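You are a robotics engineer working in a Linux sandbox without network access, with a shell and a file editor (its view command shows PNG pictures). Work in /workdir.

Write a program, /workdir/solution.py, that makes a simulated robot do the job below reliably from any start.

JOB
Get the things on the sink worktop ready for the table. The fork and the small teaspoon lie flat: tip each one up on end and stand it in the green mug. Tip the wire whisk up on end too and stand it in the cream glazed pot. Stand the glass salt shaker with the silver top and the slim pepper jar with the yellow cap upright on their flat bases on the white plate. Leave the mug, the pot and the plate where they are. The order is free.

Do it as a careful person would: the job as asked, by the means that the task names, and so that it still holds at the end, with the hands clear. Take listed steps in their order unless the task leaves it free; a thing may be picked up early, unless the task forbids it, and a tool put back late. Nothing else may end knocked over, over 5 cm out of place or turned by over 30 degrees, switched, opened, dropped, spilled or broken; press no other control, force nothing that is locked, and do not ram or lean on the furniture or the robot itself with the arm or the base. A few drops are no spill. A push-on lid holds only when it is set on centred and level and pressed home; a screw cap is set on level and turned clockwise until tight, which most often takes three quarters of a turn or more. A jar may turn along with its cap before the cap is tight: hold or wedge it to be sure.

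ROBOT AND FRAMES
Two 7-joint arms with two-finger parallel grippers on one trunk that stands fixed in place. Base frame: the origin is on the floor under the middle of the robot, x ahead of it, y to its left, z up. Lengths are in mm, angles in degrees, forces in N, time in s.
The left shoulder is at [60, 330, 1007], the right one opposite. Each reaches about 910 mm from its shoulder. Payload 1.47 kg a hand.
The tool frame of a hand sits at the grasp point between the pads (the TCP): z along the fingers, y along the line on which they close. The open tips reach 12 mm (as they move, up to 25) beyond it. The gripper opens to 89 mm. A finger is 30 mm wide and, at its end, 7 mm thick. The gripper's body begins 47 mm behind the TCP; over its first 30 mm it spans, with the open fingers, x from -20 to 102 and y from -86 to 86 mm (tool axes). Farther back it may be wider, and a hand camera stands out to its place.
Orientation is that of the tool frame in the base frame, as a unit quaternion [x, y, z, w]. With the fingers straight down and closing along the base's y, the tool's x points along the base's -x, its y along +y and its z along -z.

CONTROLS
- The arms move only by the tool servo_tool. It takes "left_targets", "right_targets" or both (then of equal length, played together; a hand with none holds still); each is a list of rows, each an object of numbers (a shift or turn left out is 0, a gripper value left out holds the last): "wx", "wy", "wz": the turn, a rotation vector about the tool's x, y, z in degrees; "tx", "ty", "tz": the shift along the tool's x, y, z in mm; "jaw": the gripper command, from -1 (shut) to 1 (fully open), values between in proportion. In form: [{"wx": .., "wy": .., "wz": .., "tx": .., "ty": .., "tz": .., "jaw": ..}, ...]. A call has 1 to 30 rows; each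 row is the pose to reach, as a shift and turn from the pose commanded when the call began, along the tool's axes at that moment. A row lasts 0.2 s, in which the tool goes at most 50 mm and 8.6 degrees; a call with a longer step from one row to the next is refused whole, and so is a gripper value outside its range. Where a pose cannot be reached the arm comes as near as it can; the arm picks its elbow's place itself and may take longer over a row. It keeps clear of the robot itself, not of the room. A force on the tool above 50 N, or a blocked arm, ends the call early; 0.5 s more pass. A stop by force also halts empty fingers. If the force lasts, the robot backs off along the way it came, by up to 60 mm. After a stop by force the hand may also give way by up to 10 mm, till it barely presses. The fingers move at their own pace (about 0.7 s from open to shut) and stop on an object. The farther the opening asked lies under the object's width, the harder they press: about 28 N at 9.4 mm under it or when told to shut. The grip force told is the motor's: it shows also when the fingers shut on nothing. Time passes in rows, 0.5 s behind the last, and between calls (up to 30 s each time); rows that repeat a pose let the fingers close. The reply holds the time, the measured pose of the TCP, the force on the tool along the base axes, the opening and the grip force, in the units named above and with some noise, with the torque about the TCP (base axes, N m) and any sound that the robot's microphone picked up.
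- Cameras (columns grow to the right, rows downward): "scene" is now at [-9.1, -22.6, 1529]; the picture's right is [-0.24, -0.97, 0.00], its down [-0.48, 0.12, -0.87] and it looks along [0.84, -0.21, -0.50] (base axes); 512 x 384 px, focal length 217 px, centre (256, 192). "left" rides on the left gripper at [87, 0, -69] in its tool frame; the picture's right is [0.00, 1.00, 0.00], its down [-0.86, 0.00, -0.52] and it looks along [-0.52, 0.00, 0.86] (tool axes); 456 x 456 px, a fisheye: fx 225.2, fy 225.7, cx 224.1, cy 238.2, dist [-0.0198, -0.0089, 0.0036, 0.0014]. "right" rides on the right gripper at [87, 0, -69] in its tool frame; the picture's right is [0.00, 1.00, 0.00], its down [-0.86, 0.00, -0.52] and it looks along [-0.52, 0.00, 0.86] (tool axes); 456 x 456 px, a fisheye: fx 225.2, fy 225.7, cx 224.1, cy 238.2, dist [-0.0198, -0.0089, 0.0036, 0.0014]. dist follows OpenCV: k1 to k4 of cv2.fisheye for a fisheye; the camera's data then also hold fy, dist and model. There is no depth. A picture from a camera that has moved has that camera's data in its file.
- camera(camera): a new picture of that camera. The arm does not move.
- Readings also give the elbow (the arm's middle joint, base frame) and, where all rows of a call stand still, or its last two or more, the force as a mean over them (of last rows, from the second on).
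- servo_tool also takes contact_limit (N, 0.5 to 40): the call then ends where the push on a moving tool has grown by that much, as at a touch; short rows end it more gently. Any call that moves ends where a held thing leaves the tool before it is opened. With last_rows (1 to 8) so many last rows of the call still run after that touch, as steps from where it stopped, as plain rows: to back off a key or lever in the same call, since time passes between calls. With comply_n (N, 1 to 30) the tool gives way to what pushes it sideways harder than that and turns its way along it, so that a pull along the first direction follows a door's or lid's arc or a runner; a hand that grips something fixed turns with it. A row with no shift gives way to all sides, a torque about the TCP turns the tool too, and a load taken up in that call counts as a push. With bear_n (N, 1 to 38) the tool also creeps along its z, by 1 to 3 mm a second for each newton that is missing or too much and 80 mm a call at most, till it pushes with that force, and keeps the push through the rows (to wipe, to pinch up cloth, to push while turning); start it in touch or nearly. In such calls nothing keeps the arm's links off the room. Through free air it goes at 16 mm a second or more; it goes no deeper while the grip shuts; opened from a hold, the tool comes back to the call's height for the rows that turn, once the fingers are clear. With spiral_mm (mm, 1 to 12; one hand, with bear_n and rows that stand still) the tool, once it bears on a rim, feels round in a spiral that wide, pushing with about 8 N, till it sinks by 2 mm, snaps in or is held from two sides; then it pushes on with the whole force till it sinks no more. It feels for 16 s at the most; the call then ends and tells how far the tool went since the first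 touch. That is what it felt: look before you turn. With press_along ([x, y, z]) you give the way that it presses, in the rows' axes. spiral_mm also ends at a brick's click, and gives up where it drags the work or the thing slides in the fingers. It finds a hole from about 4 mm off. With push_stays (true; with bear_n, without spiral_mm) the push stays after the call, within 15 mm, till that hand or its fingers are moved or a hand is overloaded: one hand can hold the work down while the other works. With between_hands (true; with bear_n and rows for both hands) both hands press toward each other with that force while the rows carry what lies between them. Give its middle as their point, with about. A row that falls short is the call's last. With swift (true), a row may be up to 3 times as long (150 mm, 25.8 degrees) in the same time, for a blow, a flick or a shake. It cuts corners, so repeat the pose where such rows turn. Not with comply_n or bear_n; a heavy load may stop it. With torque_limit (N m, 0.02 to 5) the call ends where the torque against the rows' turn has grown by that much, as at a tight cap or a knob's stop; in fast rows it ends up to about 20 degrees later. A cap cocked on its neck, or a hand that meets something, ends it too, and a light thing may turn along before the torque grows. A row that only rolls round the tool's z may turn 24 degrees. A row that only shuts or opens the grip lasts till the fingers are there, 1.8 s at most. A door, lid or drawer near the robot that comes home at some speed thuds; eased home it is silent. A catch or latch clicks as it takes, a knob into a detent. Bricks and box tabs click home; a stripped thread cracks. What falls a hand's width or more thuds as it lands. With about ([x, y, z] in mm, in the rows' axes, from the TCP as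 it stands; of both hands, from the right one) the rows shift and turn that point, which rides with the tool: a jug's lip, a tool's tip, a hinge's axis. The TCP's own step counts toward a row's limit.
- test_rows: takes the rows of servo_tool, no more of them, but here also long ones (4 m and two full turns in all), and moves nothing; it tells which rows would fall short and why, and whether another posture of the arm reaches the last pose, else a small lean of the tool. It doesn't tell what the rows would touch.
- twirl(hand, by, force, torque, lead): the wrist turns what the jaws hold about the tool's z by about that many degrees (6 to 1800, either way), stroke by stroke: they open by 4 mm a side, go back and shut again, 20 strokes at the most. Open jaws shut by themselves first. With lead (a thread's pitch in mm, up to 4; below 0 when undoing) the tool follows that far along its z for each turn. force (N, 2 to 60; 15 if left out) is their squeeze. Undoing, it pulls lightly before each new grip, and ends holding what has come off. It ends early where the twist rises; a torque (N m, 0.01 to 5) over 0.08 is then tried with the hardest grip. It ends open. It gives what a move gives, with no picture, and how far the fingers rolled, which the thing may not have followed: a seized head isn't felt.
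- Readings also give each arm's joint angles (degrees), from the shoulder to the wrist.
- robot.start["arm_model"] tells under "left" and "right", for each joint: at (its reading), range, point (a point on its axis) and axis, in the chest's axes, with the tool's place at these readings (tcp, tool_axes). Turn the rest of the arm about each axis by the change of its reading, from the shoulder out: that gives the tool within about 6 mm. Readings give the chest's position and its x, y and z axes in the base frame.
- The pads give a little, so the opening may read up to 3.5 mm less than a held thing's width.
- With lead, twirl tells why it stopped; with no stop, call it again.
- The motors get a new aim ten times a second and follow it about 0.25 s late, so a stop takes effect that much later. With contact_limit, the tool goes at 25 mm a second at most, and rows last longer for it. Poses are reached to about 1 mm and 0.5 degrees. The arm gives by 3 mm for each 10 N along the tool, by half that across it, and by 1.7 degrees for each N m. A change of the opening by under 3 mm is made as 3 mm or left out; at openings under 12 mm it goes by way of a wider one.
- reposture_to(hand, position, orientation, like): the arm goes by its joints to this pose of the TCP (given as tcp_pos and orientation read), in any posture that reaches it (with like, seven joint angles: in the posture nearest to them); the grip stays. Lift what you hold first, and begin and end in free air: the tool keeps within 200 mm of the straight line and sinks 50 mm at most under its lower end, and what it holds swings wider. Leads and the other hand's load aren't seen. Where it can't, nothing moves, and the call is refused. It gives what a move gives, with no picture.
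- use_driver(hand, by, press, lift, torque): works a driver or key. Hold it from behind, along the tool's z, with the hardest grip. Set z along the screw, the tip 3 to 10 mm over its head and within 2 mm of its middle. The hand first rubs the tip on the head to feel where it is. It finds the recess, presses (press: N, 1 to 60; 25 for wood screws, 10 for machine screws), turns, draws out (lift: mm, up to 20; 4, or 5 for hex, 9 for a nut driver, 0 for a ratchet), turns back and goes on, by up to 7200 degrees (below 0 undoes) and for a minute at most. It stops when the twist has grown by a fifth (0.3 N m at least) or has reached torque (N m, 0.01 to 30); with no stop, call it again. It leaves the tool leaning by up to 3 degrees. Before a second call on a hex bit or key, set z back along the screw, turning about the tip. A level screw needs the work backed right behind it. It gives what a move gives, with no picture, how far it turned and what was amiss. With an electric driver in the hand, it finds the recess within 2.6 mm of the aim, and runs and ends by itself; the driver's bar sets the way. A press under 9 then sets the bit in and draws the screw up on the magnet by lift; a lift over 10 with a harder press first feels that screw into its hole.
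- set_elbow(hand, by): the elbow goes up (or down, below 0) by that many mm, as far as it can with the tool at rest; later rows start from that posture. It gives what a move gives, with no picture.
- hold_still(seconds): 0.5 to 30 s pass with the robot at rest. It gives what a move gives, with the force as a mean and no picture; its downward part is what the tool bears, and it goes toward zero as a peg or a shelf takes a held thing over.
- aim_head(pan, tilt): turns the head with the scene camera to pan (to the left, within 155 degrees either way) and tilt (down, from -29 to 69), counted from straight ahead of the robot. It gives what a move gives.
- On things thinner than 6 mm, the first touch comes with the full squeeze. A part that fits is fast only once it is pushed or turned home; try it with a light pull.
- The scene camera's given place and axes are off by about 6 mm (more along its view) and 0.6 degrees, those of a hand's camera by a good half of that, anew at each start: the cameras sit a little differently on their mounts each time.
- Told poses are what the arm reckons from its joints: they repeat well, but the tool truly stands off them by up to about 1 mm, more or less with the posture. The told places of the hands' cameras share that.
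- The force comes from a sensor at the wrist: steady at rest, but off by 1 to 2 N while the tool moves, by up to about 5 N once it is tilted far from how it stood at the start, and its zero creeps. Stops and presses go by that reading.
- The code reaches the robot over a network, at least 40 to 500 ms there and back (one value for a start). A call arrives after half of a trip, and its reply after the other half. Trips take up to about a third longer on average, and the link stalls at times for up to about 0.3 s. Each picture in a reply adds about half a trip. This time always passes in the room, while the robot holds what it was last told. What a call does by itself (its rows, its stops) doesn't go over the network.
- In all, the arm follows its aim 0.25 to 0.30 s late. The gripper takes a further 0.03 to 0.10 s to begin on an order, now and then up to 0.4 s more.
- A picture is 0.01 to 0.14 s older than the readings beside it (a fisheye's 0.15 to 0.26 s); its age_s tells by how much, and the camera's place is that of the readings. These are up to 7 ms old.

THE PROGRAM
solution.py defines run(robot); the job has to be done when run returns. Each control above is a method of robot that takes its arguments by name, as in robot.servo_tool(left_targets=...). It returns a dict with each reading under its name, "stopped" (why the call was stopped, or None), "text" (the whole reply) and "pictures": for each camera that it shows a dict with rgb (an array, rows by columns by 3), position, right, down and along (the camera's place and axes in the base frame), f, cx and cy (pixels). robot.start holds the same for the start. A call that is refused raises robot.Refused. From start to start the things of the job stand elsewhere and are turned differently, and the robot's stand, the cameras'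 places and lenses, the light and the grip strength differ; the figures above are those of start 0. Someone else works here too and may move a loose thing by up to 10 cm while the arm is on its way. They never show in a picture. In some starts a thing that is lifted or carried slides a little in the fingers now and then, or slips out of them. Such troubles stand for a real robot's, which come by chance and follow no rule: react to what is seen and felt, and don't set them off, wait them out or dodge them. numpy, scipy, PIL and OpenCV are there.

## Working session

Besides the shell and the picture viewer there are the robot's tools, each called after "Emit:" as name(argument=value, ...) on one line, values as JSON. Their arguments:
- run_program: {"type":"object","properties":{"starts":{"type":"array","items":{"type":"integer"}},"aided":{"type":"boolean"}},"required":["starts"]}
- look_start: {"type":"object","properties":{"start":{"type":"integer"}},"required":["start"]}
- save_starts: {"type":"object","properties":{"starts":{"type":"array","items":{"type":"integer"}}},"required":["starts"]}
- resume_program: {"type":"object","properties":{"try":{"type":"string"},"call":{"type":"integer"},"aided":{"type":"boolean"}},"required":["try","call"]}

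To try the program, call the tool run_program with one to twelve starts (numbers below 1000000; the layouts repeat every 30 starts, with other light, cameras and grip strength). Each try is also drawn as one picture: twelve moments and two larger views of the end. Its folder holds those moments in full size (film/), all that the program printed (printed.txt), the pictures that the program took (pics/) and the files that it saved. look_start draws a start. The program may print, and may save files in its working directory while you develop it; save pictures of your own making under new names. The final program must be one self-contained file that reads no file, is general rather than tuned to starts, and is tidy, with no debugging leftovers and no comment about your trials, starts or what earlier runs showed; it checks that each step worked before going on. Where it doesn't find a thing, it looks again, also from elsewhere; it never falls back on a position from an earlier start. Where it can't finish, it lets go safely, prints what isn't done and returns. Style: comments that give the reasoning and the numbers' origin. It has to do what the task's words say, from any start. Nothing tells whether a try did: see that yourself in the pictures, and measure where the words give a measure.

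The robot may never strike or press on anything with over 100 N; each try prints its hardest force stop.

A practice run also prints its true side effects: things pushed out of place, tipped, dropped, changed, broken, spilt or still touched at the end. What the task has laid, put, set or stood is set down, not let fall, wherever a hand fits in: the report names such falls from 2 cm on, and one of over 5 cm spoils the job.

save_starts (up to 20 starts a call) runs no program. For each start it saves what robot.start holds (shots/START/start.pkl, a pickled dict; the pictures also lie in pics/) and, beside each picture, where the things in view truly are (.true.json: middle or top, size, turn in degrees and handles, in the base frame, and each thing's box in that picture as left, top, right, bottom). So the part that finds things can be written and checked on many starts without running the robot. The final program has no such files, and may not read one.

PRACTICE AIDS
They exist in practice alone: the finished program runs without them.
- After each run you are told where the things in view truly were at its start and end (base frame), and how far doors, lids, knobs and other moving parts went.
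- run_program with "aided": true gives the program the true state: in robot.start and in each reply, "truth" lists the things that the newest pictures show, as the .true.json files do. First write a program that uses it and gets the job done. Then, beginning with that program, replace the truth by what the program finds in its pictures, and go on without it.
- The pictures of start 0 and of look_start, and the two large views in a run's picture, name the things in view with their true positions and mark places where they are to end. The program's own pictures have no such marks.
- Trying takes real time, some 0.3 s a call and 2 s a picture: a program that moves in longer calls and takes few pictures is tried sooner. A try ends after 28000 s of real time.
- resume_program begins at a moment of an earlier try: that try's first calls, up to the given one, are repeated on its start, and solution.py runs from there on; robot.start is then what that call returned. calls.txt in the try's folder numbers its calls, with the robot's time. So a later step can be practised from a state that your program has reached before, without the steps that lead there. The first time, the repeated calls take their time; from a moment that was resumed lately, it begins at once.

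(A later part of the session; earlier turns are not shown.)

```bash
cd /workdir; cat src/50_plan.py src/55_views.py
```

```text
# --------------------------------------------------------------------------- what is known of the scene

class Scene:
    """Where things are believed to be."""

    def __init__(self, worktop, arms):
        self.worktop, self.arms = worktop, arms
        self.vessels = {}     # vessel -> xy of its middle
        self.items = {}       # item -> frame
        self.placed = set()   # items that are in or on their vessel
        self.parked = {hand: parking_posture(arm, worktop) for hand, arm in arms.items()}

    def spot(self, x, y):
        """Points on the worktop, from its own coordinates."""
        return carried(self.worktop, np.c_[x, y, 0 * np.asarray(x)])

    def drums(self, without=()):
        """The vessels as upright drums: x, y, radius, top."""
        drums = [(*xy, vessel.outer, vessel.rim) for vessel, xy in self.vessels.items() if vessel not in without]
        if MUG in self.vessels and MUG not in without:      # its handle reaches 75 mm from the middle
            drums.append((*self.vessels[MUG], 75, MUG.rim - 8))
        return drums

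    def room(self, hand, without=(), bare=None, other=None):
        """The obstacles for one arm, with the other one parked or in the posture `other`.

        Things `without` are left out, and the hand may dip into the mouth of the vessel `bare`.
        """
        drums, rods = self.drums([*without, bare]), []
        if len(self.vessels) < len(VESSELS):    # until they are found, the tallest may stand anywhere
            drums.append((*self.spot(305, 310)[0, :2], 440, POT.rim))
        if bare is not None:
            xy, half = self.vessels[bare], (bare.outer - bare.inner) / 2
            ring = np.r_[xy, bare.rim - half] + heading(np.arange(13) * np.pi / 6) * (bare.inner + half)
            rods += [np.r_[a, b, half] for a, b in zip(ring[:-1], ring[1:])]
            drums.append((*xy, 75 if bare is MUG else bare.outer, bare.rim - 2 * half - 5))
        for item, frame in self.items.items():
            if item not in without:
                rods += item.rods(frame)
        idle = other_hand(hand)
        return Room(self.worktop, drums, rods + arm_rods(self.arms[idle], self.parked[idle] if other is None else other))

    def body(self, hand, width, **which):
        return Body(self.arms[hand], self.room(hand, **which), width)

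    def terrain(self, without):
        """All that stands on the worktop but one item, as upright drums."""
        drums = [np.array(self.drums())]
        for item, frame in self.items.items():
            if item is not without:
                centres, radii = carried(frame, item.balls[:, :3]), item.balls[:, 3]
                drums.append(np.c_[centres[:, :2], radii + 3, centres[:, 2] + radii])
        return np.vstack(drums).astype(np.float32)


def other_hand(hand):
    return HANDS[hand == "left"]


def parking_posture(arm, worktop):
    """The hand high in front of its own shoulder, as far out as the fence allows."""
    x, y, z, yaw, tilt = grid([200, 280, 360], [210, 270, 330], [1350, 1450], np.radians([0, 30]), np.radians([0, 25]))
    index, q = arm.solve(pose(np.c_[x, arm.side * y, z], hand_turn(-arm.side * yaw, tilt)))
    gap = Body(arm, Room(worktop), OPEN).clearance(q)
    cost = (0.06 * np.maximum(40 - gap, 0) + (0.001 * x - 0.006 * y - 0.002 * z)[index]
            + 0.3 * np.linalg.norm(q - arm.home, axis=1) + 3 * np.maximum(np.radians(14) - joint_room(q), 0))
    return q[np.argmin(cost)]


# --------------------------------------------------------------------------- choosing grips and places

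HOVER = 75.0      # the hand waits this far over a grip: the tips are then above the tallest shaker
BACK_OFF = 55.0   # the open fingers draw back this far, which frees the thickest thing
CLEAR = 12.0      # a load passes this far over things: three times the error of their measured places
LEAN = np.radians(20)   # enough that a utensil comes to rest against the rim on the side that was chosen


def opening_for(item):
    """13 mm of room on each side of the thing, less than the gap between cutlery laid side by side."""
    return item.thick + 26.0


def release_for(item):
    """On the plate the other shaker is near, so the jaws open by only 7 mm a side."""
    return item.thick + 14.0 if item.stands else opening_for(item)


def grips_for(item, upright, anywhere=False):
    """Tool poses in the thing's frame, and what speaks against each.

    With `anywhere`, they are grips that serve only to move it on the worktop.
    """
    reach = tip_reach(item.thick)
    if upright:
        tilt, x = grid(np.radians([0, 20, 35, 50, -20, -35, -50, -65]), item.grips)
        rot = inverse(erect(item, 0.0)) @ hand_turn(0.0, tilt)
        # The pads' middle lies some 14 mm behind the tips.
        return pose(item.centre_line(x) - rot[:, :, 2] * (reach - 14), rot), 0.5 * np.abs(tilt) + 0.2 * (tilt < 0)
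    places, tilts = (item.middle, range(-48, 49, 12)) if anywhere else (item.grips, item.tilts)
    tilt, flip, rank = grid(np.radians(tilts), [0, 1], np.arange(len(places)))
    rot = hand_turn(0.0, tilt) @ turn(EZ, np.pi * flip)
    # A thin handle is pinched with the tips' lower corner on the worktop, a thick one about its axis.
    tip = item.centre_line(np.array(places, float)[rank]) + rot[:, :, 2] * 12 * item.round
    tip[:, 2] = np.maximum(tip[:, 2] * item.round, 15 * np.abs(np.sin(tilt)) + 3 * item.round)
    # Tilted pads hold less of a handle; with the camera over the handle's end the hand can come lower.
    cost = 0.4 * (tilt / np.abs(tilt).max()) ** 2 + 0.4 * flip * (not anywhere) + 0.2 * rank
    return pose(tip - rot[:, :, 2] * reach, rot), cost


def leaning_places(item, scene):
    """Frames in which a utensil has its foot on the vessel's floor and its handle just short of the rim."""
    vessel = item.vessel
    yaw, side = grid(np.radians(np.arange(0, 360, 15)), np.radians(np.arange(0, 360, 30)))
    toward = yaw + np.pi + side      # side 0 leans toward the hand
    rot = turn(EZ, toward) @ turn(EY, LEAN) @ turn(EZ, -toward) @ erect(item, yaw)
    skin = (item.skin() - item.foot) @ inverse(rot)
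    rise = vessel.floor - skin[..., 2].min(1)
    inside = skin[..., 2] + rise[:, None] < vessel.rim + 2
    # Slide it toward the rim, leaving a fifth of the radius: a handle that wedges there pushes the vessel away.
    along = (skin * heading(toward)[:, None]).sum(-1)
    across = (skin * heading(toward + np.pi / 2)[:, None]).sum(-1)
    slack = np.sqrt(np.maximum((0.8 * vessel.inner) ** 2 - across ** 2, 0)) - along
    slide = np.where(inside, slack, np.inf).min(1)
    foot = np.r_[scene.vessels[vessel], 0] + heading(toward) * slide[:, None] + rise[:, None] * EZ
    frames = pose(foot - apply(rot, item.foot), rot)
    # Flat cutlery rests best on its face; leaning on its edge it rolls over first.
    cost = (0.0 if item.round else 0.4) * np.abs(np.sin(side))
    for other in scene.placed:
        if other.vessel is vessel and other is not item:
            cost = cost + 0.1 * np.maximum(8 - way_down_gap(item, frames, other, scene.items[other]), 0)
    return frames, cost


def way_down_gap(item, frames, other, other_frame):
    """How near a thing comes to another while it is lowered into its place."""
    own, theirs = carried(frames, item.skin()), carried(other_frame, other.skin())
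    d = own[:, :, None] - theirs
    d[..., 2] = np.maximum(d[..., 2], 0)     # on the way it passes through all higher places
    return np.linalg.norm(d, axis=-1).min((1, 2))


def plate_places(item, scene):
    """Frames in which a shaker stands on the plate's flat middle, with room for the other one."""
    # 30 mm from the middle the base stays 7 mm inside the flat, and two opposite shakers are 17 mm apart.
    where, yaw = grid(np.radians(np.arange(0, 360, 45)), np.radians(np.arange(0, 360, 20)))
    xy = scene.vessels[PLATE] + 30 * heading(where)[:, :2]
    gap = np.full(len(xy), np.inf)
    for other, frame in scene.items.items():
        if other is not item:
            balls = np.linalg.norm(xy[:, None] - carried(frame, other.balls[:, :3])[:, :2], axis=-1) - other.balls[:, 3]
            gap = np.minimum(gap, balls.min(1) - item.half_width(item.ends[1]))
    cost = 0.1 * np.maximum(20 - gap, 0)
    if not any(other.stands for other in scene.placed - {item}):
        # The first one goes to the far side, out of the way of the hand that brings the second.
        cost += 1 - heading(where)[:, :2] @ unit(scene.vessels[PLATE])
    return standing(item, xy, yaw, PLATE.floor)[gap > 7], cost[gap > 7]


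def places_for(item, scene):
    return plate_places(item, scene) if item.stands else leaning_places(item, scene)


def within_reach(arm, tools):
    """Joint 7's axis passes the wrist 247 mm behind the TCP and 76 mm from its centre, which reaches 646 mm."""
    return np.linalg.norm(tools[:, :3, 3] - 247 * tools[:, :3, 2] - arm.shoulder, axis=1) < 722


def good_postures(body, tools, keep=3, step=7.5, bent=WRIST_BENT):
    """The best few postures for each tool pose: index of the pose, posture, and what speaks against it."""
    near = np.flatnonzero(within_reach(body.arm, tools))
    index, q = body.arm.solve(tools[near], step)
    # Unfolded postures with the elbow up are the easiest to get into and out of.
    plain = (np.abs(q[:, 0]) < np.radians(110)) & (np.abs(q[:, 2]) < np.radians(120)) & (q[:, 5] > bent)
    index, q = near[index[plain]], q[plain]
    gap = body.arm_clearance(q) if len(q) else np.zeros(0)
    cost = (0.04 * np.maximum(35 - gap, 0) + 3 * np.maximum(np.radians(14) - joint_room(q), 0)
            + 0.12 * (q[:, 0] ** 2 + q[:, 2] ** 2) + 0.04 * q[:, 4] ** 2)
    order = np.lexsort((cost, index))
    order = order[gap[order] > 12]
    rank = np.arange(len(order)) - np.searchsorted(index[order], index[order])
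    # Neighbours in cost are nearly the same posture, so every third is taken.
    order = order[(rank % 3 == 0) & (rank < 3 * keep)]
    return index[order], q[order], cost[order]


class Visit:
    """The hand comes down from `above`, where q is a good posture, to `tool`, and leaves for `away`."""

    def __init__(self, body, frame, tool, above, away, q, cost):
        self.body, self.frame, self.tool, self.above, self.away = body, frame, tool, above, away
        self.q, self.cost = q, cost

    @cached_property
    def posture(self):
        """The posture at `tool`, or None if the arm cannot go there and away."""
        q = self.body.can_follow(self.q, self.tool)
        return None if q is None or self.body.can_follow(q, self.away) is None else q


def visits(body, frames, grips, cost, rise, away, most, bent):
    """For each grip, the best visits to any of the frames; `away` gives the pose to leave for."""
    f, g = grid(np.arange(len(frames)), np.arange(len(grips)))
    tools = frames[f] @ grips[g]
    cost = np.broadcast_to(cost, (len(frames), len(grips))).ravel()
    live = np.flatnonzero(within_reach(body.arm, tools))
    gap = body.hand_clearance(tools[live], touching=True)
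    live, gap = live[gap > 2], gap[gap > 2]
    for others in (away(tools[live]), shifted(tools[live], 0.3 * rise * EZ), shifted(tools[live], rise * EZ)):
        gap = np.minimum(gap, body.hand_clearance(others, touching=True))
    live, gap = live[gap > 2], gap[gap > 2]
    solvable = np.unique(body.arm.solve(tools[live], 10.0)[0])
    live, gap = live[solvable], gap[solvable]
    index, q, total = good_postures(body, shifted(tools[live], rise * EZ), bent=bent)
    total = total + cost[live[index]] + 0.05 * np.maximum(12 - gap[index], 0)
    found = [[] for _ in grips]
    for k in np.argsort(total):
        n = live[index[k]]
        if len(found[g[n]]) < most:
            found[g[n]].append(Visit(body, frames[f[n]], tools[n], shifted(tools[n], rise * EZ), away(tools[n]),
                                     q[k], total[k]))
    return found


def picks(scene, hand, item, frames, grips, cost, most=40):
    body = scene.body(hand, opening_for(item), without=[item])
    return visits(body, frames, grips, cost, HOVER, lambda t: shifted(t, 30 * EZ), most, WRIST_BENT)


def settings(scene, hand, item, frames, grips, cost, vessel):
    """Visits that set the thing down in the given frames: in its vessel, or (None) on the worktop."""
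    body = scene.body(hand, release_for(item), without=[item], bare=vessel if vessel in (MUG, POT) else None)
    rise = CLEAR + (vessel.rim - vessel.floor if vessel else 0)
    return visits(body, frames, grips, cost[:, None], rise, lambda t: shifted(t, -BACK_OFF * t[..., :3, 2]), 80, -np.pi)


def pairings(takes, puts, start):
    """(cost, grip's index, take, put) for the likeliest pairs with the same grip."""
    pairs = []
    for g, (some_takes, some_puts) in enumerate(zip(takes, puts)):
        if some_takes and some_puts:
            qa, qb = np.array([v.q for v in some_takes]), np.array([v.q for v in some_puts])
            first = [v.cost for v in some_takes] + 0.05 * np.linalg.norm(qa - start, axis=1)
            cost = first[:, None] + [v.cost for v in some_puts] + 0.25 * np.linalg.norm(qa[:, None] - qb, axis=-1)
            # The best put for each take and the other way round, so that one bad visit does not spoil all.
            chosen = {(a, b) for a, b in enumerate(cost.argmin(1))} | {(a, b) for b, a in enumerate(cost.argmin(0))}
            pairs += [(cost[a, b], g, some_takes[a], some_puts[b]) for a, b in sorted(chosen)]
    return pairs


# --------------------------------------------------------------------------- carrying

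CARRY_STEP = 25.0     # mm a row, that is 125 mm a second: too slow to topple a shaker that slips


def lift_over(terrain, centres, radii):
    """How far each set of balls (..., n, 3) has to be raised to pass over all the drums."""
    p, radii = centres.astype(np.float32), (radii + CLEAR).astype(np.float32)
    need = TOP + radii - p[..., 2]
    for x, y, radius, top in terrain:
        under = radii ** 2 - np.maximum(np.hypot(p[..., 0] - x, p[..., 1] - y) - radius, 0) ** 2
        need = np.where(under > 0, np.maximum(need, top + np.sqrt(np.abs(under)) - p[..., 2]), need)
    return need.max(-1)


def fall_risk(scene, terrain, item, frames):
    """Roughly the chance that a thing which slips out in these frames ends beyond recovery."""
    middle = carried(frames, item.balls[:, :3].mean(0)[None])[..., 0, :]
    drop = np.maximum(middle[..., 2] - TOP - (45 if item.stands else 10), 0)
    scatter = 12 + (0.6 if item.stands else 0.25) * drop
    reach = np.min([np.linalg.norm((middle - arm.shoulder)[..., :2], axis=-1) for arm in scene.arms.values()], 0)
    crowd = (np.linalg.norm(middle[..., None, :2] - terrain[:, :2], axis=-1) - terrain[:, 2]).min(-1)
    # Over the edge all is lost; beyond 820 mm or close to other things it is hard to take again.
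    return (expit(-Room(scene.worktop).on_top(middle) / scatter) + 0.6 * expit((reach - 820) / scatter)
            + 0.15 * expit((30 - crowd) / scatter) + (0.003 if item.stands else 0.0003) * drop)


def carry_ways(item, start, goal, count=160, steps=36):
    """Random ways from one frame to another at their own heights: a curve, a turn about the vertical, a tipping."""
    rng = np.random.default_rng(0)
    s = np.linspace(0, 1, steps)
    whole = Rotation.from_matrix(goal[:3, :3] @ start[:3, :3].T).as_quat()
    yaw = (2 * np.arctan2(whole[2], whole[3]) + np.pi) % (2 * np.pi) - np.pi
    tip = Rotation.from_matrix(turn(EZ, -yaw) @ goal[:3, :3] @ start[:3, :3].T).as_rotvec()
    # A far turn may have to go the other way round, to stay within the range of the wrist.
    yaw = yaw - 2 * np.pi * np.sign(yaw) * (abs(yaw) > 1.6) * (np.arange(count)[:, None] % 2)

    def timing():
        begin = rng.uniform(0, 0.55, (count, 1))
        return ramp((s - begin) / rng.uniform(0.4, 1 - begin))

    rot = turn(EZ, yaw * timing()) @ turn(unit(tip), np.linalg.norm(tip) * timing()) @ start[:3, :3]
    middle = item.balls[:, :3].mean(0)
    a, b = carried(start, middle[None])[0], carried(goal, middle[None])[0]
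    bends = rng.normal(size=(2, count, 1, 3)) * rng.uniform(0, 170, (count, 1, 1)) * [1, 1, 0]
    t = s[:, None]
    curve = a + t * (b - a) + 3 * t * (1 - t) * ((1 - t) * bends[0] + t * bends[1])
    return pose(curve - rot @ middle, rot), (np.arange(count) % 4 == 3)[:, None] * rng.uniform(0, 120, (count, 1)) * np.sin(np.pi * s)


def plan_carry(scene, item, grip, frame, q, put):
    """(cost, tool poses) from the posture q, with the thing in `frame`, to a pose over `put`; None if there is no way.

    A thing can slip at any moment. So it is kept low, and over open worktop where it can be taken again.
    """
    body, terrain = put.body, scene.terrain(item)
    frames, extra = carry_ways(item, frame, put.frame)
    balls = np.vstack([item.balls, np.c_[carried(grip, hand_balls(item.thick)[:, :3]), hand_balls(item.thick)[:, 3]]])
    height = frames[..., 2, 3] + lift_over(terrain, carried(frames, balls[:, :3]), balls[:, 3]) + extra
    height[:, 0] = np.maximum(height[:, 0], frame[2, 3])
    height[:, -1] = np.maximum(height[:, -1], put.frame[2, 3] + (put.above - put.tool)[2, 3])
    # Start each climb early enough, at a slope of two, and one step before the obstacle.
    run = np.cumsum(np.pad(CARRY_STEP * row_lengths(frames @ grip, CARRY_STEP), ((0, 0), (1, 0))), 1)
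    apart = np.maximum(np.abs(run[:, :, None] - run[:, None]) - run[:, -1:, None] / run.shape[1], 0)
    frames[..., 2, 3] = (height[:, None] - 2 * apart).max(-1)
    tools = np.concatenate([np.broadcast_to(frame @ grip, (len(frames), 1, 4, 4)), frames @ grip], 1)
    cost = (row_lengths(tools, CARRY_STEP) * (0.02 + 0.3 * fall_risk(scene, terrain, item, frames))).sum(1)
    cost += 100 * ~within_reach(body.arm, tools.reshape(-1, 4, 4)).reshape(len(tools), -1).all(1)
    # The safest ways, and some others in case that the arm can follow none of those.
    order = np.argsort(cost)
    order = np.r_[order[:20], order[20::7]]
    tools, cost = tools[order], cost[order]
    down = tools[:, -1:] + np.linspace(0, 1, 9)[1:, None, None] * (put.tool - tools[:, -1:])
    path, fine = body.arm.follow(q, np.concatenate([tools, down], 1))
    gap = body.arm_clearance(path[:, ::2]).min(1)
    cost += 0.04 * np.maximum(30 - gap, 0) + 4 * np.maximum(np.radians(8) - joint_room(path).min(1), 0)
    for k in [k for k in np.argsort(cost) if fine[k] and gap[k] > 8][:3]:
        if body.can_follow(q, *tools[k, 1:], put.tool, put.away) is not None:
            return cost[k], tools[k, 1:]
    return None


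# --------------------------------------------------------------------------- whole plans

class Plan:
    def __init__(self, hand, grip, take, put, vessel):
        self.hand, self.grip, self.take, self.put, self.vessel = hand, grip, take, put, vessel


def spins_of(item, frame):
    """The frames that look the same as this one: a standing shaker can be taken from any side."""
    if not is_upright(item, frame):
        return frame[None]
    foot = foot_of(item, frame)
    return standing(item, np.tile(foot[:2], (24, 1)), np.radians(np.arange(0, 360, 15)), foot[2])


def plan_between(scene, item, grips, grip_cost, frames, frame_cost, vessel):
    """How to take a thing where it is and set it down in one of the frames; None if neither arm can."""
    pairs = []
    for hand in HANDS:
        takes = picks(scene, hand, item, spins_of(item, scene.items[item]), grips, grip_cost)
        takes = [[v for v in some[:12] if v.posture is not None] for some in takes]
        usable = [g for g, some in enumerate(takes) if some]
        if usable:
            puts = settings(scene, hand, item, frames, grips[usable], frame_cost, vessel)
            found = pairings([takes[g] for g in usable], puts, scene.parked[hand])
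            pairs += [(cost, usable[g], take, put, hand) for cost, g, take, put in found]
    tried, plans = [], []
    for cost, g, take, put, hand in sorted(pairs, key=lambda pair: pair[0])[:600]:
        # Working out a carry takes a while, so pairs much like one already tried are passed over.
        key = np.r_[take.q, put.q, 9 * (hand == "left")]
        if any(np.abs(key - old).max() < 0.3 for old in tried) or put.posture is None:
            continue
        tried.append(key)
        carry = plan_carry(scene, item, grips[g], take.frame, take.posture, put)
        if carry is not None:
            plans.append((cost + carry[0], Plan(hand, grips[g], take, put, vessel)))
        if len(plans) == 4 or len(tried) == 14:
            break
    return min(plans, key=lambda plan: plan[0])[1] if plans else None


def plan_transfer(scene, item):
    """How to put a thing in its place in one go."""
    grips = grips_for(item, is_upright(item, scene.items[item]))
    return plan_between(scene, item, *grips, *places_for(item, scene), item.vessel)


def plan_relay(scene, item):
    """How to lay a thing on a free spot of the worktop from which it can be put in its place."""
    frame = scene.items[item]
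    upright = is_upright(item, frame)
    x, y, yaw = grid(np.arange(110, DEPTH - 80, 55), np.arange(90, FREE_LENGTH - 80, 55), np.radians(np.arange(0, 360, 30)))
    xy = scene.spot(x, y)[:, :2]
    spots = standing(item, xy, yaw) if upright else lying(xy, yaw)
    room, balls = scene.room("left", without=[item]), carried(spots, item.balls[:, :3])
    free = (room.on_top(balls).min(1) > 40) & (room.clearance(balls, item.balls[:, 3], top=False) > 25)
    spots = spots[free]
    grips, grip_cost = grips_for(item, upright)
    places, place_cost = places_for(item, scene)
    onward = []
    for hand in HANDS:
        puts = settings(scene, hand, item, places, grips, place_cost, item.vessel)
        usable = [g for g, some in enumerate(puts) if any(v.posture is not None for v in some[:10])]
        usable = sorted(usable, key=lambda g: grip_cost[g] + puts[g][0].cost)[:4]
        if usable:
            cost = np.array([grip_cost[g] + puts[g][0].cost for g in usable])
            for g, some in zip(usable, picks(scene, hand, item, spots, grips[usable], cost, 400)):
                ends = np.array([v.q for v in puts[g][:30]])
                onward += [(v.cost + 0.4 * np.linalg.norm(v.q - ends, axis=1).min(), v.frame) for v in some]
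    if not onward:
        return None
    onward.sort(key=lambda entry: entry[0])
    first = np.sort(np.unique(np.array([frame for _, frame in onward]), axis=0, return_index=True)[1])[:150]
    spot_cost, spots = (np.array([onward[k][column] for k in first]) for column in (0, 1))
    return plan_between(scene, item, *grips_for(item, upright, anywhere=True), spots, spot_cost, None)


# --------------------------------------------------------------------------- choosing views

CAMERA = np.array([87.0, 0, -69])    # a hand's camera in the tool frame
SIGHT = unit([-0.3, 0, 0.95])        # the middle of that part of its picture which the gripper leaves free


def viewpoints(scene, hand, start, point, distance, slant, earlier=(), target=None):
    """(cost, posture), best first, from which a hand sees a point at about `slant` from the vertical.

    Views from the directions of the `earlier` pictures count as poor ones.
    """
    yaw, tilt, reach = grid(np.radians(np.arange(0, 360, 20)), np.radians(np.arange(-87, 55, 10)), [1.0, 1.2, 1.5])
    rot = hand_turn(yaw, tilt)
    sight = rot @ SIGHT
    eyes = point - (distance * reach)[:, None] * sight
    tools = pose(eyes - rot @ CAMERA, rot)
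    cost = ((np.arccos(-sight[:, 2]) - slant) / np.radians(22)) ** 2 + 3 * (reach - 1)
    for picture in earlier:
        cost += 2.5 * np.exp(-(1 - sight @ unit(point - picture["position"])) / 0.1)
    line = point + np.linspace(0.15, 1, 10)[:, None] * (eyes - point)[:, None]
    if len(scene.vessels) == len(VESSELS):
        cost += 0.1 * np.clip(20 - scene.room(hand, without=target or ()).clearance(line, 0.0, top=False), 0, 40)
    body = scene.body(hand, OPEN)
    live = np.flatnonzero((cost < cost.min() + 5) & (body.hand_clearance(tools) > 20))
    index, q, awkward = good_postures(body, tools[live], keep=2, step=10.0)
    cost = cost[live[index]] + awkward + 0.2 * np.linalg.norm(q - start, axis=1)
    return [(cost[k], q[k]) for k in np.argsort(cost)[:4]]
```

```bash
cd /workdir; cat src/80_job.py; cat dev/truthscene.py dev/eyes_truth.py dev/build.py dev/guard.py dev/cam.py dev/show.py dev/common.py dev/lib.py
```

```text
# --------------------------------------------------------------------------- the job

class Job:
    def __init__(self, robot):
        self.rig = Rig(robot)
        self.scene = Scene(find_worktop(self.rig), self.rig.arms)
        self.busy = None      # the hand that is away from its parking place

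    # ---- moving with empty hands

    def go(self, hand, goal, width=OPEN):
        """Takes one arm to a posture, with the other one parked."""
        if self.busy not in (None, hand):
            self.park(self.busy)
        self.busy = hand
        self.move(hand, goal, width)

    def move(self, hand, goal, width):
        rig = self.rig
        if rig.width(hand) > width + 5:
            rig.jaws(hand, width)
        body = self.scene.body(hand, rig.width(hand), other=rig.joints(other_hand(hand)))
        way = find_route(body, rig.joints(hand), goal)
        if way is None:
            raise Setback(f"no clear way for the {hand} arm")
        rig.travel(hand, way)
        if rig.width(hand) < width - 5:
            rig.jaws(hand, width)

    def park(self, hand):
        self.move(hand, self.scene.parked[hand], OPEN)
        self.busy = None

    # ---- looking

    def snap(self, hand):
        self.rig.rest()      # a hand's picture is a quarter of a second old
        return self.rig.picture(hand)

    def look(self, point, distance, slant=0.0, earlier=(), target=None):
        """A picture of a point from whichever hand sees it best."""
        choices = []
        for hand in HANDS:
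            found = viewpoints(self.scene, hand, self.rig.joints(hand), point, distance, slant, earlier, target)
            choices += [(cost + 0.7 * (hand != self.busy), hand, q) for cost, q in found]
        for _, hand, q in sorted(choices, key=lambda choice: choice[0])[:3]:
            try:
                self.go(hand, q)
                return self.snap(hand)
            except Setback as setback:
                print(setback)
        raise Setback("no view to be had")

    def survey(self):
        scene = self.scene
        spots = carried(scene.worktop, np.array([(150, 160, 0), (150, 460, 0), (450, 460, 0), (450, 160, 0)], float))
        pictures = [self.look(spot, 360) for spot in spots[np.argsort(-spots[:, 1].round(-2), kind="stable")]]
        for vessel in VESSELS:
            scene.vessels[vessel] = find_vessel(vessel, pictures, scene)
        for item in ITEMS:
            scene.items[item] = find_item(item, pictures, scene)

    # ---- taking and setting down

    def take(self, item, plan):
        rig, scene, hand, visit = self.rig, self.scene, plan.hand, plan.take
        self.go(hand, visit.q, opening_for(item))
        for width in (OPEN, 70.0):
            if width > rig.width(hand) + 5 and scene.body(hand, width).hand_clearance(visit.above) > 5:
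                rig.jaws(hand, width)
        frame = find_item(item, [self.snap(hand)], scene, near=scene.items[item])
        if frame is None:
            del scene.items[item]
            raise Setback(f"the {item.name} is no longer there")
        scene.items[item] = frame
        if is_upright(item, frame):
            frame = shifted(visit.frame, foot_of(item, frame) - foot_of(item, visit.frame))
        tool = frame @ plan.grip
        off, turned = gap_between(tool, visit.tool)
        above, lifted = shifted(tool, HOVER * EZ), shifted(tool, LIFT * EZ)
        if (off > 20 or turned > 12 or visit.body.hand_clearance(tool, touching=True) < 1
                or straight_way(visit.body, rig.joints(hand), above, tool, lifted) is None):
            raise Setback(f"the {item.name} has moved")
        rig.jaws(hand, opening_for(item))
        rig.line(hand, above)
        stopped = rig.line(hand, shifted(tool, (0 if item.round else 7) * EZ), touch=6)
        if stopped: print('down', stopped, (rig.tool(hand) - tool)[:3, 3].round(1))
        if not item.round:
            stopped = rig.line(hand, shifted(tool, -4 * EZ), step=2, touch=4)
            print('touch', bool(stopped), (rig.tool(hand) - tool)[:3, 3].round(1), rig.force(hand))
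            rig.line(hand, shifted(rig.tool(hand), -0.7 * EZ))
        rig.jaws(hand, 0)
        print('shut', rig.width(hand), rig.now[hand + '_finger_force'], rig.force(hand))
        grip = np.linalg.inv(frame) @ rig.tool(hand)
        stopped = rig.line(hand, lifted, step=10)
        print('lifted', stopped, rig.width(hand), 'planned centre in tool', np.linalg.inv(grip)[:3, :3] @ [0, 0, item.profile[:, 2].max() / (1 if item.round else 2)] + np.linalg.inv(grip)[:3, 3])
        spy(self, item, 'lifted', hand)
        if rig.width(hand) < 0.4 * item.thick:
            del scene.items[item]
            raise Setback(f"the {item.name} is not in the hand")

    def put(self, item, plan):
        rig, scene, hand, visit = self.rig, self.scene, plan.hand, plan.put
        way = carry_route(scene, hand, item, plan.grip, rig.joints(hand), visit.q)
        if way is None:
            way = np.array([rig.joints(hand), visit.q])
            print('NO ROUTE')
        try:
            rig.travel(hand, way)
        except Setback:
            print(rig.now['text'])
            del scene.items[item]
            raise
        spy(self, item, 'above', hand)
        stopped = rig.line(hand, shifted(visit.tool, 12 * EZ), touch=4)
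        if stopped: print('down', stopped, (rig.tool(hand) - visit.tool)[:3, 3].round(1))
        if not stopped:
            stopped = rig.line(hand, shifted(visit.tool, -10 * EZ), step=2, touch=3)
            print('touch', bool(stopped), (rig.tool(hand) - visit.tool)[:3, 3].round(1), rig.force(hand))
        rig.jaws(hand, release_for(item))
        stopped = rig.line(hand, shifted(rig.tool(hand), visit.away[:3, 3] - visit.tool[:3, 3]), step=10)
        scene.items[item] = visit.frame
        if plan.vessel:
            scene.placed.add(item)

    def handle(self, item):
        scene = self.scene
        if item not in scene.items:
            pictures = [self.look(carried(scene.worktop, np.array([[305.0, 310, 0]]))[0], 420)]
            frame = find_item(item, pictures, scene)
            if frame is None:
                raise Setback("not found")
            scene.items[item] = frame
        TAG[0] = 'close ' + item.name
        self.look(scene.items[item][:3, 3], 210, target=[item])
        TAG[0] = 'hover ' + item.name
        plan = plan_transfer(scene, item) or plan_relay(scene, item)
        if plan is None:
            raise Setback(f"no way to move the {item.name}")
        print('==', item.name, plan.hand, 'relay' if plan.vessel is None else '', 't', self.rig.now['clock'], 'up', (plan.put.frame[:3, :3] @ item.up) * 100, 'tool z', plan.put.tool[:3, 2] * 100)
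        self.take(item, plan)
        self.put(item, plan)
        if plan.vessel:
            TAG[0] = 'check ' + item.name
            vessel = item.vessel
            picture = self.look(np.r_[scene.vessels[vessel], vessel.rim], 260, np.radians(35), target=[vessel, *scene.placed])
            if find_placed(item, [picture], scene) is None:
                scene.placed.discard(item)
                del scene.items[item]
                raise Setback("not placed")

    def do(self):
        for hand in HANDS[::-1]:
            self.park(hand)
        TAG[0] = 'survey'
        self.survey()
        for item in ITEMS:
            for _ in range(4):
                if item in self.scene.placed:
                    break
                try:
                    self.handle(item)
                except Setback as setback:
                    print('SETBACK', setback)
        self.park(self.busy)
        TAG[0] = 'end'
        for c in ('left', 'right', 'scene'):
            self.snap(c)


def run(robot):
    np.set_printoptions(precision=1, suppress=True)
    Job(robot).do()
NAMES={'teaspoon':SPOON,'fork':FORK,'whisk':WHISK,'salt shaker':SALT,'spice jar':PEPPER,'enamel mug':MUG,'glazed plant pot':POT,'side plate':PLATE}
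CORNER={0:([455,-492],0),3:([450,-285],0),6:([458,-288],0)}
def true_place(t):
    k=NAMES[t['name']]; c=np.array(t.get('centre',t.get('top')))[:2]; a=np.radians(t['yaw'])
    if k is MUG: return c-15.5*heading(a)[:2]
    if k in VESSELS: return c
    if k.stands and t['tilt']<30: return standing(k,c,0.,t['foot_top_z'][0])
    return lying(c,a)
def true_worktop(front):
    return pose([*front,TOP],np.eye(3)) if front else pose([335,180,TOP],turn(EZ,-np.pi/2))
def true_scene(truth,front,arms):
    sc=Scene(true_worktop(front),arms)
    for t in truth:
        if t['name'] in NAMES:
            k=NAMES[t['name']]; (sc.vessels if k in VESSELS else sc.items)[k]=true_place(t)
    return sc
# ---- development only: the truth stands in for perception
import pickle
LOG=[]
_pic=Rig.picture
def _picture(self,camera):
    r=self.robot.camera(camera=camera); p=dict(r['pictures'][camera]); p['truth']=r.get('truth')
    p['joints']={h:self.joints(h) for h in HANDS}; p['widths']={h:self.width(h) for h in HANDS}; p['tools']={h:self.tool(h) for h in HANDS}; p['camera']=camera; p['tag']=TAG[0]; p['clock']=self.now['clock']
    LOG.append(p); return p
Rig.picture=_picture
TAG=['']
def _seen(thing,pictures):
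    for p in pictures[::-1]:
        for t in p['truth']:
            if NAMES.get(t['name']) is thing: return t
def find_worktop(rig):
    T={t['name']:t for t in rig.robot.start['truth']}
    pot=T['glazed plant pot']['centre']
    if pot[1]>0:
        return true_worktop([455,-492] if pot[1]<150 else [452,-286])
    return true_worktop(None)
def find_vessel(vessel,pictures,scene,near=None):
    t=_seen(vessel,pictures); return None if t is None else true_place(t)
def find_item(item,pictures,scene,near=None):
    t=_seen(item,pictures)
    if t is None or (t['foot_top_z'][0]>TOP+3 and not item.stands) or t['foot_top_z'][0]<800: return None
    return true_place(t)
def find_placed(item,pictures,scene):
    t=_seen(item,pictures); print('  placed?',t and (t['centre'],t['tilt'],t['yaw']))
    if t is None or np.linalg.norm(t['centre'][:2]-scene.vessels[item.vessel])>item.vessel.inner+15: return None
    if item.stands: return true_place(t) if t['tilt']<10 else None
    return scene.items[item] if t['tilt']>35 else None
def spy(job,item,tag,hand):
    TAG[0]=tag+' '+item.name
    job.rig.rest()
    for c in (hand,'scene'):
        t=_seen(item,[job.rig.picture(c)])
    tool=job.rig.tool(hand)
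    if t: print('  spy',tag,'centre in tool',(tool[:3,:3].T@(t['centre']-tool[:3,3])).round(1),'tilt',t['tilt'],'yaw',t['yaw'],t['foot_top_z'],'w',job.rig.width(hand),'F',job.rig.force(hand))
    TAG[0]=''
_run=run
def run(robot):
    try: _run(robot)
    finally: pickle.dump((dict(robot.start),LOG),open('log.pkl','wb'))
import sys,lib
src=lib.source(sys.argv[1])
for f in sys.argv[2:]+(['guard.py'] if sys.argv[2:] else []): src+=open('/workdir/dev/'+f).read()
open('/workdir/solution.py','w').write(src)
compile(src,'solution.py','exec')
# ---- development only: end a run that takes too long
import signal as _signal, threading as _threading, os as _os, time as _time, sys as _sys
_guarded=run
def run(robot):
    def stop():
        print('GUARD: out of time'); _sys.stdout.flush(); _os._exit(3)
    t=_threading.Timer(1500,stop); t.daemon=True; t.start()
    try: _guarded(robot)
    finally: t.cancel()
import numpy as np,cv2
def project(p,X):
    d=np.asarray(X,float)-p['position']; x=d@p['right']; y=d@p['down']; z=d@p['along']
    if p.get('model')=='fisheye':
        r=np.hypot(x,y)+1e-9; th=np.arctan2(r,z); k=p['dist']; t2=th*th
        s=th*(1+t2*(k[0]+t2*(k[1]+t2*(k[2]+t2*k[3]))))/r
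        return np.stack([p['cx']+p['f']*x*s,p['cy']+p['fy']*y*s],-1), th<1.05
    zz=np.maximum(z,1)
    return np.stack([p['cx']+p['f']*x/zz,p['cy']+p['f']*y/zz],-1), z>1
def ray(p,uv):
    uv=np.asarray(uv,float); x=(uv[...,0]-p['cx'])/p['f']; y=(uv[...,1]-p['cy'])/p.get('fy',p['f'])
    if p.get('model')=='fisheye':
        rd=np.hypot(x,y)+1e-9; th=rd.copy(); k=p['dist']
        for _ in range(8):
            t2=th*th; th=rd/(1+t2*(k[0]+t2*(k[1]+t2*(k[2]+t2*k[3]))))
        x,y,z=x/rd*np.sin(th),y/rd*np.sin(th),np.cos(th)
    else: z=np.ones_like(x)
    d=x[...,None]*p['right']+y[...,None]*p['down']+z[...,None]*p['along']
    return d/np.linalg.norm(d,axis=-1,keepdims=True)
def ortho(p,z,x0=250,x1=1100,y0=-600,y1=400,res=2):
    xs=np.arange(x1,x0,-res); ys=np.arange(y1,y0,-res)
    X=np.stack(np.broadcast_arrays(xs[:,None],ys[None],z),-1)
    uv,ok=project(p,X); im=cv2.remap(p['rgb'],uv[...,0].astype('f4'),uv[...,1].astype('f4'),cv2.INTER_CUBIC); im[~ok]=0
    return im
import pickle,numpy as np,cv2,sys,re,glob
def load(run,s='*'): return pickle.load(open(glob.glob('/workdir/runs/%03d_start%s/log.pkl'%(int(run),s))[0],'rb'))
def sheet(ims,path,cols=3,size=456,labels=None):
    out=[]
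    for i,im in enumerate(ims):
        im=cv2.resize(np.ascontiguousarray(im),(size,size),interpolation=cv2.INTER_CUBIC if im.shape[0]<size else cv2.INTER_AREA)
        if labels: cv2.putText(im,labels[i],(3,14),0,.45,(255,255,0),1)
        out.append(im)
    while len(out)%cols: out.append(0*out[0])
    cv2.imwrite(path,np.vstack([np.hstack(out[i:i+cols]) for i in range(0,len(out),cols)])[...,::-1])
if __name__=='__main__':
    st,L=load(*sys.argv[1].split('_')); sel=[(i,p) for i,p in enumerate(L) if re.search(sys.argv[2],'%d %s %s'%(i,p['camera'],p['tag']))]
    sheet([p['rgb'] for i,p in sel],'/workdir/pics/a.png',int(sys.argv[3]) if len(sys.argv)>3 else 3,int(sys.argv[4]) if len(sys.argv)>4 else 456,['%d %s %s'%(i,p['camera'],p['tag']) for i,p in sel]); print(len(sel))
import json,pickle,numpy as np,cv2,glob
def truth(s):
    T={}
    for c in ['scene','left','right']:
        for t in json.load(open(f'/workdir/shots/{s}/pics/000_{c}.true.json'))['things']:
            T.setdefault(t['name'],t)
    return T
def start(s): return pickle.load(open(f'/workdir/shots/{s}/start.pkl','rb'))
import glob
def source(upto='99'):
    return ''.join(open(f).read() for f in sorted(glob.glob('/workdir/src/*.py')) if f.split('/')[-1][:2]<=upto)
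```

```bash
cd /workdir/dev; python3 show.py 13_4 'survey|close' 3 456
```

```text
13
```

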